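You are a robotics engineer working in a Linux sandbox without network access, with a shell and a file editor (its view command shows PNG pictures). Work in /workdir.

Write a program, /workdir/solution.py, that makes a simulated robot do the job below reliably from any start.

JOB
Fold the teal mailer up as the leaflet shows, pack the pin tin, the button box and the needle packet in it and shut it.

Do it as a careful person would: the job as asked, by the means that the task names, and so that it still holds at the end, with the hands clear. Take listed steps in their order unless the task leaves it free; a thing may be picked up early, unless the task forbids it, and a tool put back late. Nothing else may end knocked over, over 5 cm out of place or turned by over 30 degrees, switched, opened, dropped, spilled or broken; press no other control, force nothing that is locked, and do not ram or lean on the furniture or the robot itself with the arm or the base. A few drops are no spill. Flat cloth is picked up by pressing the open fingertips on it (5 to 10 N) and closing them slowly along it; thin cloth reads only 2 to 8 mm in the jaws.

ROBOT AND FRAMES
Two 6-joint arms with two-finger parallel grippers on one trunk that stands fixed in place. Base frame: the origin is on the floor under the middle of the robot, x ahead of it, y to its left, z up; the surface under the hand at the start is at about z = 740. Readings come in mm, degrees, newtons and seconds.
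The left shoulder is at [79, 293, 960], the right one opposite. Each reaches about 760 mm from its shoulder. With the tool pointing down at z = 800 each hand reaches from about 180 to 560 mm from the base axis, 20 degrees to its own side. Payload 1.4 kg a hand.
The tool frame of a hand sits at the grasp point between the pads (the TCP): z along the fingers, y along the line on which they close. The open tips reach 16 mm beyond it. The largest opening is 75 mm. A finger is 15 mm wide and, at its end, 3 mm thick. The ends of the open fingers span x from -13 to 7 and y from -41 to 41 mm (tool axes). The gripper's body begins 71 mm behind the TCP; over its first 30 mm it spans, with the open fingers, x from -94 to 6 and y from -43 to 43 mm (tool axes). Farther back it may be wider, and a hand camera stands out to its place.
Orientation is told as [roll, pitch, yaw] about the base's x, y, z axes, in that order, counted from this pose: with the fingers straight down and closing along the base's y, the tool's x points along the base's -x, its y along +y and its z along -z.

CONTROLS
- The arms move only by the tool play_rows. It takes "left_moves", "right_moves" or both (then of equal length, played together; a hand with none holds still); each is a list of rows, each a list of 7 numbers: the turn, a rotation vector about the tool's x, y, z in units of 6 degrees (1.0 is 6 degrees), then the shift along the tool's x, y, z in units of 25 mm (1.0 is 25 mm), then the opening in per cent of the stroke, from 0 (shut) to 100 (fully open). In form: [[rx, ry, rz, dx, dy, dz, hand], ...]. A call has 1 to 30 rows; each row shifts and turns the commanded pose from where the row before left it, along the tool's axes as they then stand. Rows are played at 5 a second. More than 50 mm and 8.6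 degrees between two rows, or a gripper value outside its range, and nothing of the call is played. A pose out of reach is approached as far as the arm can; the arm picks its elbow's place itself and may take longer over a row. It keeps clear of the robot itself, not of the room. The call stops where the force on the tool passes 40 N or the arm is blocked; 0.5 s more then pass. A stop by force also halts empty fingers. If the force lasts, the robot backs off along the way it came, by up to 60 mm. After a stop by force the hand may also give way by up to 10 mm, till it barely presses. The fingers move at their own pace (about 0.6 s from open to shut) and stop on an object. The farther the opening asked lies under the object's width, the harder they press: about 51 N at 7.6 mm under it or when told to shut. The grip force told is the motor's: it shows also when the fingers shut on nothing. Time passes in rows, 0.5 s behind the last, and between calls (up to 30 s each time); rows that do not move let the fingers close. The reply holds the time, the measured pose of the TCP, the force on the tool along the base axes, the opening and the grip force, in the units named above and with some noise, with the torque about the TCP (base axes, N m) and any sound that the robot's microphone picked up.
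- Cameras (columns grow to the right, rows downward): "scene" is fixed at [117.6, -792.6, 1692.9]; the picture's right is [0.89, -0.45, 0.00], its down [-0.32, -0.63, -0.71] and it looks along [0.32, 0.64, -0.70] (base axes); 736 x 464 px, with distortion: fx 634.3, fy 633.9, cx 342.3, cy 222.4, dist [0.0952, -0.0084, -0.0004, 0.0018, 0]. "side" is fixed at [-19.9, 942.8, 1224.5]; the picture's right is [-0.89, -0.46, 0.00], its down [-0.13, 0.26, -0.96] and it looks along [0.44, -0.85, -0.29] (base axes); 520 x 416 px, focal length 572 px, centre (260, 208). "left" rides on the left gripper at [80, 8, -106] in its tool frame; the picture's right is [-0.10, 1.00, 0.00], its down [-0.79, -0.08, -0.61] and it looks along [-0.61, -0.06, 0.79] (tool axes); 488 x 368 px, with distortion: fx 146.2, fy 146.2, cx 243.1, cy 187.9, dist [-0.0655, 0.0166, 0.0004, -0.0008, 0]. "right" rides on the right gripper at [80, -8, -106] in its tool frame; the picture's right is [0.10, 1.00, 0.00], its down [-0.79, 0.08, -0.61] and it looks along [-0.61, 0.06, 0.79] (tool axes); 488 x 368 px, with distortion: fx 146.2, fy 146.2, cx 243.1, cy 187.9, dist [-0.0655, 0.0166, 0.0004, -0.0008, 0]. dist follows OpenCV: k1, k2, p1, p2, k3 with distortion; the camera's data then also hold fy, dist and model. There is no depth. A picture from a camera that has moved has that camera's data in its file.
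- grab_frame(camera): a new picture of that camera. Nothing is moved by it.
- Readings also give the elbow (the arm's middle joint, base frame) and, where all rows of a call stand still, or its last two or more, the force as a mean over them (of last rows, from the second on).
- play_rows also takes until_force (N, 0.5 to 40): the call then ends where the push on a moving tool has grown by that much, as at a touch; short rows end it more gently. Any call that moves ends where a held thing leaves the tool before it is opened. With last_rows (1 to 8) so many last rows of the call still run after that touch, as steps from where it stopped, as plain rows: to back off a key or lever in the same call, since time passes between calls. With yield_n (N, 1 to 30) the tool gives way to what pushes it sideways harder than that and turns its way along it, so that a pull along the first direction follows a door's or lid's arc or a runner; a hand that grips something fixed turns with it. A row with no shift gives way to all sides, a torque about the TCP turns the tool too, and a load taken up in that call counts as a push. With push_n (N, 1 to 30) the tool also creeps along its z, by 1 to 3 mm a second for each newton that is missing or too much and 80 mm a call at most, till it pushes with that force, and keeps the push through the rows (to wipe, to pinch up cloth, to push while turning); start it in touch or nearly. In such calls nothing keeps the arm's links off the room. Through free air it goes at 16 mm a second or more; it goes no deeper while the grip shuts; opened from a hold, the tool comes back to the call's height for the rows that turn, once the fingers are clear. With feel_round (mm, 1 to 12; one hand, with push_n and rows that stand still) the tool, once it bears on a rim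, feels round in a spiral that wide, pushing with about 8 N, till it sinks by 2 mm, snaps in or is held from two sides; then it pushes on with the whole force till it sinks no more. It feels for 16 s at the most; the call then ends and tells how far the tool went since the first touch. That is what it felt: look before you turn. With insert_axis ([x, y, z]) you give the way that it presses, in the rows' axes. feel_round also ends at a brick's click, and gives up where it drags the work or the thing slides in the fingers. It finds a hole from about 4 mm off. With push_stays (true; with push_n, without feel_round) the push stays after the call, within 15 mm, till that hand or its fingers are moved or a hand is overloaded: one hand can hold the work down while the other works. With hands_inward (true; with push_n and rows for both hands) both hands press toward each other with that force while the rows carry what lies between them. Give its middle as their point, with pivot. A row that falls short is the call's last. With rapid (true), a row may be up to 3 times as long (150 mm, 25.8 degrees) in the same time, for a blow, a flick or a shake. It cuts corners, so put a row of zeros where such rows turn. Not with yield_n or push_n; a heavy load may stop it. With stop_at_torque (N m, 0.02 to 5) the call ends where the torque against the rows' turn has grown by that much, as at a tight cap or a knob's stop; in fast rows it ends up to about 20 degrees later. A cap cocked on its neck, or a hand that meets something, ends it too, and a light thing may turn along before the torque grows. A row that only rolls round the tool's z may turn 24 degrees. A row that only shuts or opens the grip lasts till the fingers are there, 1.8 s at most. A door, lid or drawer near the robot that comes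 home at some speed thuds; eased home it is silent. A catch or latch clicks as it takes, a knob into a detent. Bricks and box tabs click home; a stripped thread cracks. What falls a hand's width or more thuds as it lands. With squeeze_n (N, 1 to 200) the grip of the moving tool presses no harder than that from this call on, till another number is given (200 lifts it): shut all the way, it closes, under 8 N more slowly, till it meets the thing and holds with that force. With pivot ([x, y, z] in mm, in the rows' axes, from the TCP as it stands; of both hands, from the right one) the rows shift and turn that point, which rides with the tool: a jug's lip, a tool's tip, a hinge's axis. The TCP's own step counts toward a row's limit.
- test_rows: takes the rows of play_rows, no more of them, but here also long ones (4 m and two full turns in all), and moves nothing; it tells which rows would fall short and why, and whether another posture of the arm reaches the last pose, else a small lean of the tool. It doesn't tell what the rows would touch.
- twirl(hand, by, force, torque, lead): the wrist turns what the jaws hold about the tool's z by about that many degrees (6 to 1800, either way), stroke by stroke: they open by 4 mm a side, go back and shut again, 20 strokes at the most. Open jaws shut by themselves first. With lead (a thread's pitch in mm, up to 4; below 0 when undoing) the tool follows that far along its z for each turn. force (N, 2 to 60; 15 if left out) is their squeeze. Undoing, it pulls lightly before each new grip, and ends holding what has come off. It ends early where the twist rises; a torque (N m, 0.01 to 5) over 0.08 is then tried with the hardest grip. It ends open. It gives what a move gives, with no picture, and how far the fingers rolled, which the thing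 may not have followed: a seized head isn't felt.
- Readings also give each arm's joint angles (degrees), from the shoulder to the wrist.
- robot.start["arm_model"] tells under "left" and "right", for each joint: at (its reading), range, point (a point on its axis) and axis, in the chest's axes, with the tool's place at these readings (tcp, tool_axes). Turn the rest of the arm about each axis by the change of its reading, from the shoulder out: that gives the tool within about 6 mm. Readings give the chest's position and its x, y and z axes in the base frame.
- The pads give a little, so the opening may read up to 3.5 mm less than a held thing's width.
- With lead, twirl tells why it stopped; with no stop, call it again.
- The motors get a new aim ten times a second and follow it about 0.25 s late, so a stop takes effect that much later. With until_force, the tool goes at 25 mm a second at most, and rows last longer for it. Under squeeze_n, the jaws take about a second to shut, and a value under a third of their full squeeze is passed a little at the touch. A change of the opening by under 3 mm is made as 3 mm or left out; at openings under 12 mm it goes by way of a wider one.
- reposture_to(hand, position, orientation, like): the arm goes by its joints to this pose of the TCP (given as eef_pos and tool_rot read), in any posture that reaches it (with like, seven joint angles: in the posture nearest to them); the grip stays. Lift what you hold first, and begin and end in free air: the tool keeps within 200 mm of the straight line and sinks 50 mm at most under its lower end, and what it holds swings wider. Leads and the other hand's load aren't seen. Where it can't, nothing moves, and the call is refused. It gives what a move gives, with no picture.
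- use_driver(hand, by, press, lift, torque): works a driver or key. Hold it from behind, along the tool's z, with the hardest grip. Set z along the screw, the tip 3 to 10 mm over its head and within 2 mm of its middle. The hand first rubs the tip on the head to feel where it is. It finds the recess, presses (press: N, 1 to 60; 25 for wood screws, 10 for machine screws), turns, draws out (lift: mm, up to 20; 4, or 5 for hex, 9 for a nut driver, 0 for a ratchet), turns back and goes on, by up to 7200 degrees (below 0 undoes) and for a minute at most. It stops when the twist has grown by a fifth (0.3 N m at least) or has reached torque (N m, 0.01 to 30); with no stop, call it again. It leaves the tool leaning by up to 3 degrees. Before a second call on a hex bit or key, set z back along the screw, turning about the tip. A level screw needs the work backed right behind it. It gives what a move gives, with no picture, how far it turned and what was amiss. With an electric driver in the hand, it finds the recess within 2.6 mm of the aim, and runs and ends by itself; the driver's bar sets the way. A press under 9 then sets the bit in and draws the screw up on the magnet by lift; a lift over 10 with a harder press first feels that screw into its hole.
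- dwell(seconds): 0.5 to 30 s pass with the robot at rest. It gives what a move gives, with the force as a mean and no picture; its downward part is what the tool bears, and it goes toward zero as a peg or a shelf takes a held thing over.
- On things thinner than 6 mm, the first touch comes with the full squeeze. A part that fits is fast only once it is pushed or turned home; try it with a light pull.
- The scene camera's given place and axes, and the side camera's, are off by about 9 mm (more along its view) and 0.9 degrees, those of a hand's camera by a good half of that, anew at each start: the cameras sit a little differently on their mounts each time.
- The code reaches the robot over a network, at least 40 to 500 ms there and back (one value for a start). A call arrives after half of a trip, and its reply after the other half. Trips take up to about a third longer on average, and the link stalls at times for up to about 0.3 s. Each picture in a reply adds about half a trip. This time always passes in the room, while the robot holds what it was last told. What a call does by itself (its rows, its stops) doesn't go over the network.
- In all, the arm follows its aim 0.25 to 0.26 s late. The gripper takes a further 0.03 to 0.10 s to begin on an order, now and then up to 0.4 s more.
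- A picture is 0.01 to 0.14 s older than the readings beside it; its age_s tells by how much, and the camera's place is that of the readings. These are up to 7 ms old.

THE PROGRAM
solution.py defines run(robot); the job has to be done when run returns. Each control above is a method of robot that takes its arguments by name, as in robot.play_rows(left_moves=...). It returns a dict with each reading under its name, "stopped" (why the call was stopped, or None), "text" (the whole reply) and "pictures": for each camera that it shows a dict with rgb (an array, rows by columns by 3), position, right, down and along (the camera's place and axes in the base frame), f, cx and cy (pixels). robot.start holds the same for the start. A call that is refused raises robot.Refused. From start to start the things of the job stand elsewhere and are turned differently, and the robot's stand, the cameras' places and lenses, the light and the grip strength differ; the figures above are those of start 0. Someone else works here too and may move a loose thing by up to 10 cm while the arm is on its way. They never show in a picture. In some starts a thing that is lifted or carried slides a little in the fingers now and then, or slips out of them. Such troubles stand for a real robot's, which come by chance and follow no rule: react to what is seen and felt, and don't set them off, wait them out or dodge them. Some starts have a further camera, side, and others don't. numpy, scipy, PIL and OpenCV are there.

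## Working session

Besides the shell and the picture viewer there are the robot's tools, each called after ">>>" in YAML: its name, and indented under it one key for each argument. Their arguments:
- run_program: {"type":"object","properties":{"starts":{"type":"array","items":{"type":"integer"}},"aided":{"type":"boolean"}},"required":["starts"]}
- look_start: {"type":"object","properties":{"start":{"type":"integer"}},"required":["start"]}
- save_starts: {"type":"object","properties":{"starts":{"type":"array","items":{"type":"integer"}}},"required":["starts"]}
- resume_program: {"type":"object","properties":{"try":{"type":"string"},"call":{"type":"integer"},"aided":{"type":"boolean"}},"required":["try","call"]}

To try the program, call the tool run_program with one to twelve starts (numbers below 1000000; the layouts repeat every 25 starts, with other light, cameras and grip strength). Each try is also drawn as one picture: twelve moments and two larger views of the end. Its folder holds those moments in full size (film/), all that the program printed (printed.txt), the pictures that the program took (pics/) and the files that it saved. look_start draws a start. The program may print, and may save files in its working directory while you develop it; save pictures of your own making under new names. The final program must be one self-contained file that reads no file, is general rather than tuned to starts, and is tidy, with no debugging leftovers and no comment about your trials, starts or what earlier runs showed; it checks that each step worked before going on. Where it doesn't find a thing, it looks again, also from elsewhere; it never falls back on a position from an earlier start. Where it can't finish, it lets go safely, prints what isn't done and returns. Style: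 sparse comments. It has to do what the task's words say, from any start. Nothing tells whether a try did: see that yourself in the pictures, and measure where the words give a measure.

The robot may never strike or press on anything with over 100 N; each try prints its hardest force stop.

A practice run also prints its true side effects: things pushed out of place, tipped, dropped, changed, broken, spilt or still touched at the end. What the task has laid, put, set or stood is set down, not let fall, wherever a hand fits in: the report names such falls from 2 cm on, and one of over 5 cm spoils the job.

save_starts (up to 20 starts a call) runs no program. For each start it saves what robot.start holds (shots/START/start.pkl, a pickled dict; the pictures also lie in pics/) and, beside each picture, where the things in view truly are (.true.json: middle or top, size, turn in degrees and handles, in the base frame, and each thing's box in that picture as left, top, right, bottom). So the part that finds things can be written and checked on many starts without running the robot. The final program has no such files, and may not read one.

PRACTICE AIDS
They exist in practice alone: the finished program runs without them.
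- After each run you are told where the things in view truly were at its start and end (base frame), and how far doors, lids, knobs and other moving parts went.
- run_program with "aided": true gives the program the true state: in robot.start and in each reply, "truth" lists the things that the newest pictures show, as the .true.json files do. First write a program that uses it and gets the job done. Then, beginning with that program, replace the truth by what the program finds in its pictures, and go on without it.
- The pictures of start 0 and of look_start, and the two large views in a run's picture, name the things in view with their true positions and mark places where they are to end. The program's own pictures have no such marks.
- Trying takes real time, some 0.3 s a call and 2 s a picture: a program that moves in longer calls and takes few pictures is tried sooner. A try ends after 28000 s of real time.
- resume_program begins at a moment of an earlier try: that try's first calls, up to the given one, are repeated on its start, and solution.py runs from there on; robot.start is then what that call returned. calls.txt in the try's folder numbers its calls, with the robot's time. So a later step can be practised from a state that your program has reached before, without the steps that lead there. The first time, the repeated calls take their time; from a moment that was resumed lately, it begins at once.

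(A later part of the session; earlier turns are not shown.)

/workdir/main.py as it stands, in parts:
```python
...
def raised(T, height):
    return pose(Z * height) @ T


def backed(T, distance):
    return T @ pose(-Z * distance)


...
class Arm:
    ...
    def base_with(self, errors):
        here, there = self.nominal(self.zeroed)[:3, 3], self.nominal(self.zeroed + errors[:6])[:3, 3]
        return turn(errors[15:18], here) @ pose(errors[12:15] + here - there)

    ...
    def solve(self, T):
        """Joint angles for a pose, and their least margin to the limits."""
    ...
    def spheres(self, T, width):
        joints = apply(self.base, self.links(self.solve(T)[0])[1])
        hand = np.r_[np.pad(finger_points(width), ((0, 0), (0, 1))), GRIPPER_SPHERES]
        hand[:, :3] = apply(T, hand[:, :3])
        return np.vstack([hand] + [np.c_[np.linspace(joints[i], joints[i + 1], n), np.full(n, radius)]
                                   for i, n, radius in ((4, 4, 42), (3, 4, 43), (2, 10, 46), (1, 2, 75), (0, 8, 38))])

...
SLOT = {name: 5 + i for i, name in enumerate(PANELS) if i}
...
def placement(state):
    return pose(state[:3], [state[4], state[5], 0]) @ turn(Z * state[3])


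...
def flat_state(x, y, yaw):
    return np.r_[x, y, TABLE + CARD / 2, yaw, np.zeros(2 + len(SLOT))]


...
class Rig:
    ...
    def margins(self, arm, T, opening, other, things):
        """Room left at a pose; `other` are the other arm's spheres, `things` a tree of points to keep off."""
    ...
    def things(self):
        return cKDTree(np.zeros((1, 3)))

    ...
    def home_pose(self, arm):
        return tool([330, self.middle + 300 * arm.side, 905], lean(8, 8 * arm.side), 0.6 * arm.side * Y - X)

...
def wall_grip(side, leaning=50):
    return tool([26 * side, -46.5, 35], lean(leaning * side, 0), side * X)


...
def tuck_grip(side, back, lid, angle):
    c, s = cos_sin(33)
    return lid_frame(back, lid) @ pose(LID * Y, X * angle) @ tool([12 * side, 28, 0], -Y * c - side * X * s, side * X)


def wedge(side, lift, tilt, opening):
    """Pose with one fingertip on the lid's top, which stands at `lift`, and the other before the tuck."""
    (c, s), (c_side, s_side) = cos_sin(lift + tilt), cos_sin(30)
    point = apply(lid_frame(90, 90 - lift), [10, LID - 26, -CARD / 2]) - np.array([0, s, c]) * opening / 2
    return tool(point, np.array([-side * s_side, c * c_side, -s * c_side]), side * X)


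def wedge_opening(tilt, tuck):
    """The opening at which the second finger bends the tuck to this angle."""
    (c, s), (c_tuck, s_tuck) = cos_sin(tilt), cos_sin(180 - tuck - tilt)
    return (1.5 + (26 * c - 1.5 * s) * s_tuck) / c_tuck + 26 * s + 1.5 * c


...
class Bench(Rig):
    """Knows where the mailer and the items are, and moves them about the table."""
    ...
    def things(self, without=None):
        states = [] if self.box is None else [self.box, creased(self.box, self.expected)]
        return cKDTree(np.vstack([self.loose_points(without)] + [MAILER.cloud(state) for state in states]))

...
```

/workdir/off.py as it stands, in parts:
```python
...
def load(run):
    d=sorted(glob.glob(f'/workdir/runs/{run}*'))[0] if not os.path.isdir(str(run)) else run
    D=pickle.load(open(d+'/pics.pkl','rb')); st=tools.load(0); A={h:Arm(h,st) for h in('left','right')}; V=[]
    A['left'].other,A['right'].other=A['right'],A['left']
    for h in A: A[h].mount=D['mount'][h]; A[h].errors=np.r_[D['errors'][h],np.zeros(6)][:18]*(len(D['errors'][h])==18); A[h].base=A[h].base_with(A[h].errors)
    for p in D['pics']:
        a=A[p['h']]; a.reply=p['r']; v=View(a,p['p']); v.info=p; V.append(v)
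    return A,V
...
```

```bash
cd /workdir && cat > tmp/shm.py <<'E'
import sys,pickle,glob; sys.path.insert(0,'/workdir')
from main import *
import main
np.set_printoptions(precision=0,suppress=True,linewidth=200)
st=pickle.load(open('shots/0/start.pkl','rb'))
g=Bench(type('R',(),{'start':st})); L=g.left
poses=[wedge(1,l,37-.24*l,wedge_opening(37-.24*l,122)) for l in(92,65,35,21)]+[wedge(1,21,58,55),wedge(1,0,88,55)]
for f in sorted(glob.glob('runs/07[589]*/pics.pkl')):
    d=pickle.load(open(f,'rb')); P=[p for p in d['pics'] if p['box'] is not None and p['box'][SLOT['tuck']]>70]
    if not P: continue
    L.errors=d['errors']['left']; L.base=L.base_with(L.errors); F=placement(P[0]['box'])
    print(f[5:16],P[0]['box'][[0,1,3]],np.array([L.solve(F@T)[1] for T in poses]),L.errors[3].round(1))
L.errors=np.zeros(18); L.base=np.eye(4); g.far[:]=900; g.right_end=-500
st=backed(tuck_grip(1,90,-39,0),45); tk=[raised(st,30),st]+[tuck_grip(1,90,-39-56*t,141*t) for t in(0,.5,1)]
en=[backed(wedge(1,136,-7,72),45),wedge(1,92,40,72)]
for pl in[(400,-30,99),(400,-30,105),(400,-30,115),(380,-30,105),(380,-30,115),(360,-30,115),(400,20,105),(380,-30,125),(400,-100,105),(380,-100,115)]:
    F=placement(flat_state(*pl)); o=g.right.spheres(F@wall_grip(-1),3)
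    m=lambda P:np.min([g.margins(L,F@T,40,o,g.things()) for T in P],0)[[2,3,5,7]].clip(max=99)
    print(pl,np.array([L.solve(F@T)[1] for T in poses]),'plat hous other joint3',m(tk),m(en),'holder',g.margins(g.right,F@wall_grip(-1),3,L.spheres(g.home_pose(L),3),g.things())[[2,7]])
E
python3 tmp/shm.py
```

```text
075_start40 [397. -77. 108.] [69. 57. 39. 24. 51. 60.] 2.3
075_start41 [410.   2. 108.] [62. 55. 31. 15. 48. 61.] -0.6
075_start42 [413.  -1. 107.] [64. 53. 29. 12. 46. 59.] -2.0
075_start43 [411. -45. 106.] [69. 57. 35. 20. 51. 62.] 3.2
078_start25 [399. -31. 106.] [66. 54. 32. 16. 48. 60.] -1.1
078_start44 [403. -79. 105.] [73. 59. 38. 20. 50. 59.] 3.7
078_start47 [402. -82. 106.] [71. 57. 35. 16. 47. 57.] 2.8
078_start48 [409. -40. 106.] [67. 56. 33. 17. 49. 62.] 1.3
078_start60 [402. -31. 105.] [64. 56. 33. 17. 49. 62.] 1.5
078_start61 [393. -81. 107.] [68. 55. 35. 17. 47. 57.] 0.7
079_start45 [ 380. -102.  107.] [65. 53. 33. 16. 45. 54.] -1.3
079_start49 [386. -48. 106.] [67. 57. 38. 25. 52. 64.] 0.4
079_start52 [389. -40. 105.] [67. 55. 33. 18. 48. 61.] -0.7
079_start54 [415.   6. 105.] [59. 58. 33. 17. 50. 64.] 2.8
079_start56 [400. -26. 105.] [62. 58. 35. 21. 52. 64.] 3.0
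079_start57 [415. -33. 106.] [67. 57. 34. 18. 50. 62.] 2.5
079_start62 [377.   6. 107.] [58. 53. 31. 17. 47. 59.] -4.4
079_start63 [392. -39. 105.] [67. 55. 32. 17. 48. 60.] -0.9
(400, -30, 99) [ 64.  51.  22. -12.  42.  56.] plat hous other joint3 [27. 99. 10. 99.] [42. 99. 33. 99.] holder [ 50. 117.]
(400, -30, 105) [65. 55. 31. 15. 48. 60.] plat hous other joint3 [26. 99. 10. 99.] [42. 99. 33. 99.] holder [ 50. 105.]
(400, -30, 115) [68. 59. 45. 36. 56. 66.] plat hous other joint3 [29. 99. 10. 99.] [41. 99. 33. 99.] holder [50. 63.]
(380, -30, 105) [62. 57. 36. 23. 51. 63.] plat hous other joint3 [23. 99. 10. 99.] [32. 99. 33. 99.] holder [ 50. 109.]
(380, -30, 115) [65. 61. 49. 41. 60. 69.] plat hous other joint3 [23. 99. 10. 99.] [32. 99. 33. 99.] holder [50. 67.]
(360, -30, 115) [63. 63. 52. 42. 62. 71.] plat hous other joint3 [17. 99. 10. 99.] [26. 99. 33. 99.] holder [50. 72.]
(400, 20, 105) [55. 55. 30. 15. 48. 62.] plat hous other joint3 [26. 95. 10. 99.] [42. 99. 33. 99.] holder [ 50. 117.]
(380, -30, 125) [66. 64. 54. 44. 66. 71.] plat hous other joint3 [26. 99. 10. 99.] [32. 99. -2. 99.] holder [50. 28.]
(400, -100, 105) [ 66.  50.  20. -19.  36.  47.] plat hous other joint3 [26. 99. 10. 99.] [42. 99. 33. 99.] holder [50. 64.]
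(380, -100, 115) [63. 57. 47. 39. 54. 60.] plat hous other joint3 [23. 99. 10. 99.] [32. 99. 17. 99.] holder [50. 28.]
```

```bash
cd /workdir && ls && wc -l src/* main.py solution.py && cat solution.py && cat build.sh
```

```text
__pycache__
build.sh
dev.py
dr
dry.py
dryrun.py
ed.py
exp.py
fake.py
geo.py
good_075.py
kin.py
lg
log.txt
main.py
off.py
pics
probe.py
remeasure.py
runs
see.py
shots
sol
solution.py
src
start0
steps.py
steps2.py
tab.py
tmp
tools.py
trace.txt
trc
vis.py
   112 src/a_geometry.py
   150 src/b_arm.py
   157 src/c_shapes.py
   268 src/d_vision.py
   191 src/e_rig.py
   159 src/f_poses.py
   339 src/g_bench.py
   537 src/h_job.py
  1913 main.py
     4 solution.py
  3830 total
import sys; sys.path.insert(0,'/workdir')
from exp import *
FAULTS.update({12:'springl offset',13:'widel shut',2:'springr shut',6:'wider offset'})
def run(robot): dev_run(robot,patience=5,cls=E1)
#!/bin/bash
cat /workdir/src/[a-z]_*.py > /workdir/main.py
```

```bash
cd /workdir && cat src/a_geometry.py src/b_arm.py
```

```text
"""Folds the teal mailer, packs the three items in it and shuts it.

Lengths are in mm and angles in degrees. The mailer's frame lies in the middle of its floor,
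with x along the front wall and y toward the lid.
"""
import copy
import re
from contextlib import suppress

import cv2
import numpy as np
from scipy.ndimage import binary_opening, minimum_filter1d
from scipy.optimize import minimize
from scipy.spatial import cKDTree
from scipy.spatial.distance import cdist

X, Y, Z = np.eye(3)
TABLE = 740.0
CARD = 3.0
TIP = np.array([0.0, 0.0, 16.0])


class Setback(Exception):
    """A step did not go as planned."""


# ---------------------------------------------------------------- geometry

def unit(v):
    return np.asarray(v, float) / np.linalg.norm(v)


def cos_sin(angle):
    return np.cos(np.radians(angle)), np.sin(np.radians(angle))


def wrap(angle, period=360):
    return (angle + period / 2) % period - period / 2


def pose(position=(0, 0, 0), rotvec=(0, 0, 0)):
    T = np.eye(4)
    T[:3, :3] = cv2.Rodrigues(np.radians(np.asarray(rotvec, float)))[0]
    T[:3, 3] = position
    return T


def turn(rotvec, about=(0, 0, 0)):
    T = pose(rotvec=rotvec)
    T[:3, 3] = about - T[:3, :3] @ about
    return T


def inv(T):
    return np.linalg.inv(T)


def rotvec_of(T):
    return np.degrees(cv2.Rodrigues(np.ascontiguousarray(T[:3, :3]))[0].ravel())


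def apply(T, points):
    return np.asarray(points, float) @ T[:3, :3].T + T[:3, 3]


def blend(A, B, t):
    T = A @ pose(rotvec=t * rotvec_of(inv(A) @ B))
    T[:3, 3] = A[:3, 3] + t * (B[:3, 3] - A[:3, 3])
    return T


def raised(T, height):
    return pose(Z * height) @ T


def backed(T, distance):
    return T @ pose(-Z * distance)


def lean(toward_x=0.0, toward_y=0.0):
    """Direction of fingers that point down, with the wrist leaning by these angles."""
    return -unit([np.tan(np.radians(toward_x)), np.tan(np.radians(toward_y)), 1])


def tool(point, along, camera_side, at=TIP):
    """Tool pose that puts the tool's point `at` on `point`."""
    z = unit(along)
    x = unit(camera_side - z * np.dot(camera_side, z))
    T = np.eye(4)
    T[:3, :3] = np.c_[x, np.cross(z, x), z]
    T[:3, 3] = point - T[:3, :3] @ at
    return T


def chain_end(lengths, folds):
    """End point and direction of a chain of hinged panels."""
    angles = np.cumsum(folds)
    return np.array(cos_sin(angles)) @ lengths, angles[-1]


def around(point, radius):
    return point + radius * np.array([[0, 0, 0]] + [[*cos_sin(angle), 0] for angle in range(0, 360, 45)])


def slopes(function, x, indices=None, step=0.05):
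    """Derivatives of a vector function, one column for each index."""
    x = np.asarray(x, float)
    here = function(x)
    shifts = np.eye(len(x))[slice(None) if indices is None else indices]
    return np.stack([(function(x + step * shift) - here) / step for shift in shifts], -1)


# ---------------------------------------------------------------- arms

LIMITS = np.array([[-148, 173], [-88, 118], [24, 175], [-88, 88], [2, 178], [-118, 118]])
STIFFNESS = np.array([5, 5, 4, 0.25, 0.25, 0.2])  # N m per degree
FRICTION = np.array([0.18, 0.3, 0.2, 0.35, 0.3, 0.4])  # degrees by which a joint trails its aim
ZEROED_AT = np.array([400.0, 300.0, 800.0])  # about here the readings fit whatever the joints' offsets
SHOULDER = np.array([60.0, 300.0, 960.0])
UPPER_ARM, FOREARM, ELBOW_KINK = 264.0, 252.24, 13.76
FINGER_HEIGHT = [0, 6, 12, 21, 28, 34, 42, 50, 59, 66, 76]
FINGER_BACK = [-8, -11, -17, -26, -33, -40, -52, -68, -88, -92, -92]
FINGER_THICKNESS = [3, 3, 3.5, 5, 7, 9, 12, 16, 21, 23, 23]


def finger_points(width, heights=FINGER_HEIGHT, across=7):
    points = []
    for height in heights:
        back = np.interp(height, FINGER_HEIGHT, FINGER_BACK)
        outer = width / 2 + np.interp(height, FINGER_HEIGHT, FINGER_THICKNESS)
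        points += [[x, y, TIP[2] - height] for x in np.linspace(back, 7, 2 + int((7 - back) / across))
                   for y in (-outer, outer)]
    return np.array(points)


GRIPPER_SPHERES = np.array(
    [[x, y, z, 0] for x in np.linspace(-94, 6, 9) for y in np.linspace(-43, 43, 7) for z in (-71, -85)
     if abs(y) > 40 or x < -90 or x > 5]
    + [[-44, 0, z, 30] for z in range(-100, -170, -14)]
    + [[x, 0, -106, 6] for x in range(-10, 80, 12)] + [[80, 0, -108, 18]], float)


def camera_pose(picture):
    return tool(picture["position"], picture["along"], np.array(picture["right"]), np.zeros(3))


class Arm:
    """Kinematics and calibration of one arm. All poses are true ones, not readings."""

    def __init__(self, name, reply):
        self.name, self.reply = name, reply
        self.side = 1 if name == "left" else -1
        self.mirror = np.diag([1.0, self.side, 1, 1])
        self.errors = np.zeros(18)  # joint offsets, the camera's shift and turn, the base's shift and turn
        self.base = np.eye(4)
        self.zeroed = self.solve(tool(apply(self.mirror, ZEROED_AT), -Z, -X, np.zeros(3)))[0]
        self.mount = inv(self.reading) @ camera_pose(reply["pictures"][name])
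        self.tip_in_camera = None
        self.opening = self.width
        self.lead, self.trim = np.zeros((2, 6))  # what the commands add against friction and against sag
        self.command = self.reading
        self.other = self.aim = self.hold = None

    def links(self, q):
        radial = np.array([*cos_sin(-q[0]), 0])
        normal = np.array([-radial[1], radial[0], 0])
        c, s = cos_sin(np.array([q[1], q[1] + q[2] - ELBOW_KINK, q[1] + q[2] + q[3], q[4], q[5], q[1] + q[2]]))
        shoulder = SHOULDER + 20 * radial
        elbow = shoulder + UPPER_ARM * (radial * s[0] + Z * c[0])
        wrist = elbow + FOREARM * (radial * s[1] + Z * c[1])
        forward, level = radial * s[2] + Z * c[2], radial * c[2] - Z * s[2]
        z = forward * s[3] - normal * c[3]
        x = level * c[4] - np.cross(z, level) * s[4]
        hand = wrist + 74 * forward
        T = tool(hand + 44 * x, z, x, -166.3 * Z)
        joints = np.array([shoulder, elbow, elbow + 60 * (Z * s[5] - radial * c[5]), wrist, hand, hand - 50 * level])
        return self.mirror @ T @ self.mirror, apply(self.mirror, joints)

    def nominal(self, q):
        return self.links(q)[0]

    def forward(self, q):
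        return self.base @ self.nominal(q)

    def base_with(self, errors):
        here, there = self.nominal(self.zeroed)[:3, 3], self.nominal(self.zeroed + errors[:6])[:3, 3]
        return turn(errors[15:18], here) @ pose(errors[12:15] + here - there)

    def corrected(self, reading, joints, errors):
        return self.base_with(errors) @ self.nominal(joints + errors[:6]) @ inv(self.nominal(joints)) @ reading

    def solve(self, T):
        """Joint angles for a pose, and their least margin to the limits."""
        x, _, z, point = (self.mirror @ inv(self.base) @ T @ self.mirror)[:3].T
        hand = point - 44 * x - 166.3 * z - SHOULDER
        azimuth = np.degrees(np.arctan2(hand[1], hand[0]))
        radial = np.array([*cos_sin(azimuth), 0])
        normal = np.array([-radial[1], radial[0], 0])
        pitch = np.degrees(np.arctan2(z @ radial, z[2]))
        c, s = cos_sin(pitch)
        out, up = hand @ radial - 74 * s - 20, hand[2] - 74 * c
        span = np.clip(np.hypot(out, up), 30, UPPER_ARM + FOREARM - 0.01)
        q2 = np.degrees(np.arctan2(out, up) - np.arccos((UPPER_ARM**2 + span**2 - FOREARM**2) / (2 * UPPER_ARM * span)))
        q3 = np.degrees(np.arccos((span**2 - UPPER_ARM**2 - FOREARM**2) / (2 * UPPER_ARM * FOREARM))) + ELBOW_KINK
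        level = radial * c - Z * s
        q = np.array([-azimuth, q2, q3, wrap(pitch - q2 - q3), 90 + np.degrees(np.arcsin(np.clip(z @ normal, -1, 1))),
                      -np.degrees(np.arctan2(x @ np.cross(z, level), x @ level))])
        margins = (q - self.errors[:6] - LIMITS.T) * [[1], [-1]]
        return q, margins.min() - max(0, np.hypot(out, up) - span)

    def aim_at(self, T):
        """Sets the aim and returns the command that takes the tool there."""
        q = self.solve(T)[0]
        self.aim, self.lead = T, np.clip(self.lead + q - self.solve(self.aim)[0], -FRICTION, FRICTION)
        return self.nominal(q - self.errors[:6] + self.lead + self.trim) @ inv(self.forward(q)) @ T

    def true_up(self):
        """At rest in free air: has the next command make up for what the tool is off its aim."""
        miss = self.solve(self.aim)[0] - self.solve(self.pose)[0]
        strain = self.lead + miss
        self.trim = np.clip(self.trim + strain - np.clip(strain, -FRICTION, FRICTION), -1.2, 1.2)
        self.lead = np.clip(strain + 3 * miss, -FRICTION, FRICTION)

    def loaded(self, T, force, at=TIP):
        """The aim at which the soft joints exert `force` while the tool rests at T."""
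        q = self.solve(T)[0]
        torques = force @ slopes(lambda a: apply(self.forward(a), at), q) * np.degrees(1e-3)
        return self.forward(q + torques / STIFFNESS) @ inv(self.forward(q)) @ T

    def spheres(self, T, width):
        joints = apply(self.base, self.links(self.solve(T)[0])[1])
        hand = np.r_[np.pad(finger_points(width), ((0, 0), (0, 1))), GRIPPER_SPHERES]
        hand[:, :3] = apply(T, hand[:, :3])
        return np.vstack([hand] + [np.c_[np.linspace(joints[i], joints[i + 1], n), np.full(n, radius)]
                                   for i, n, radius in ((4, 4, 42), (3, 4, 43), (2, 10, 46), (1, 2, 75), (0, 8, 38))])

    @property
    def joints(self):
        return np.delete(self.reply[self.name + "_joint angles"], 2)

    @property
    def reading(self):
        roll, pitch, yaw = self.reply[self.name + "_tool_rot"]
        return pose(self.reply[self.name + "_eef_pos"], Z * yaw) @ turn(Y * pitch) @ turn(X * roll) @ turn(Y * 180)

    @property
    def pose(self):
        return self.corrected(self.reading, self.joints, self.errors)

    @property
    def force(self):
        return np.array(self.reply[self.name + "_contact_force"])

    @property
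    def width(self):
        return self.reply[self.name + "_gripper_width"]

    @property
    def squeeze(self):
        return self.reply[self.name + "_finger_force"]
```

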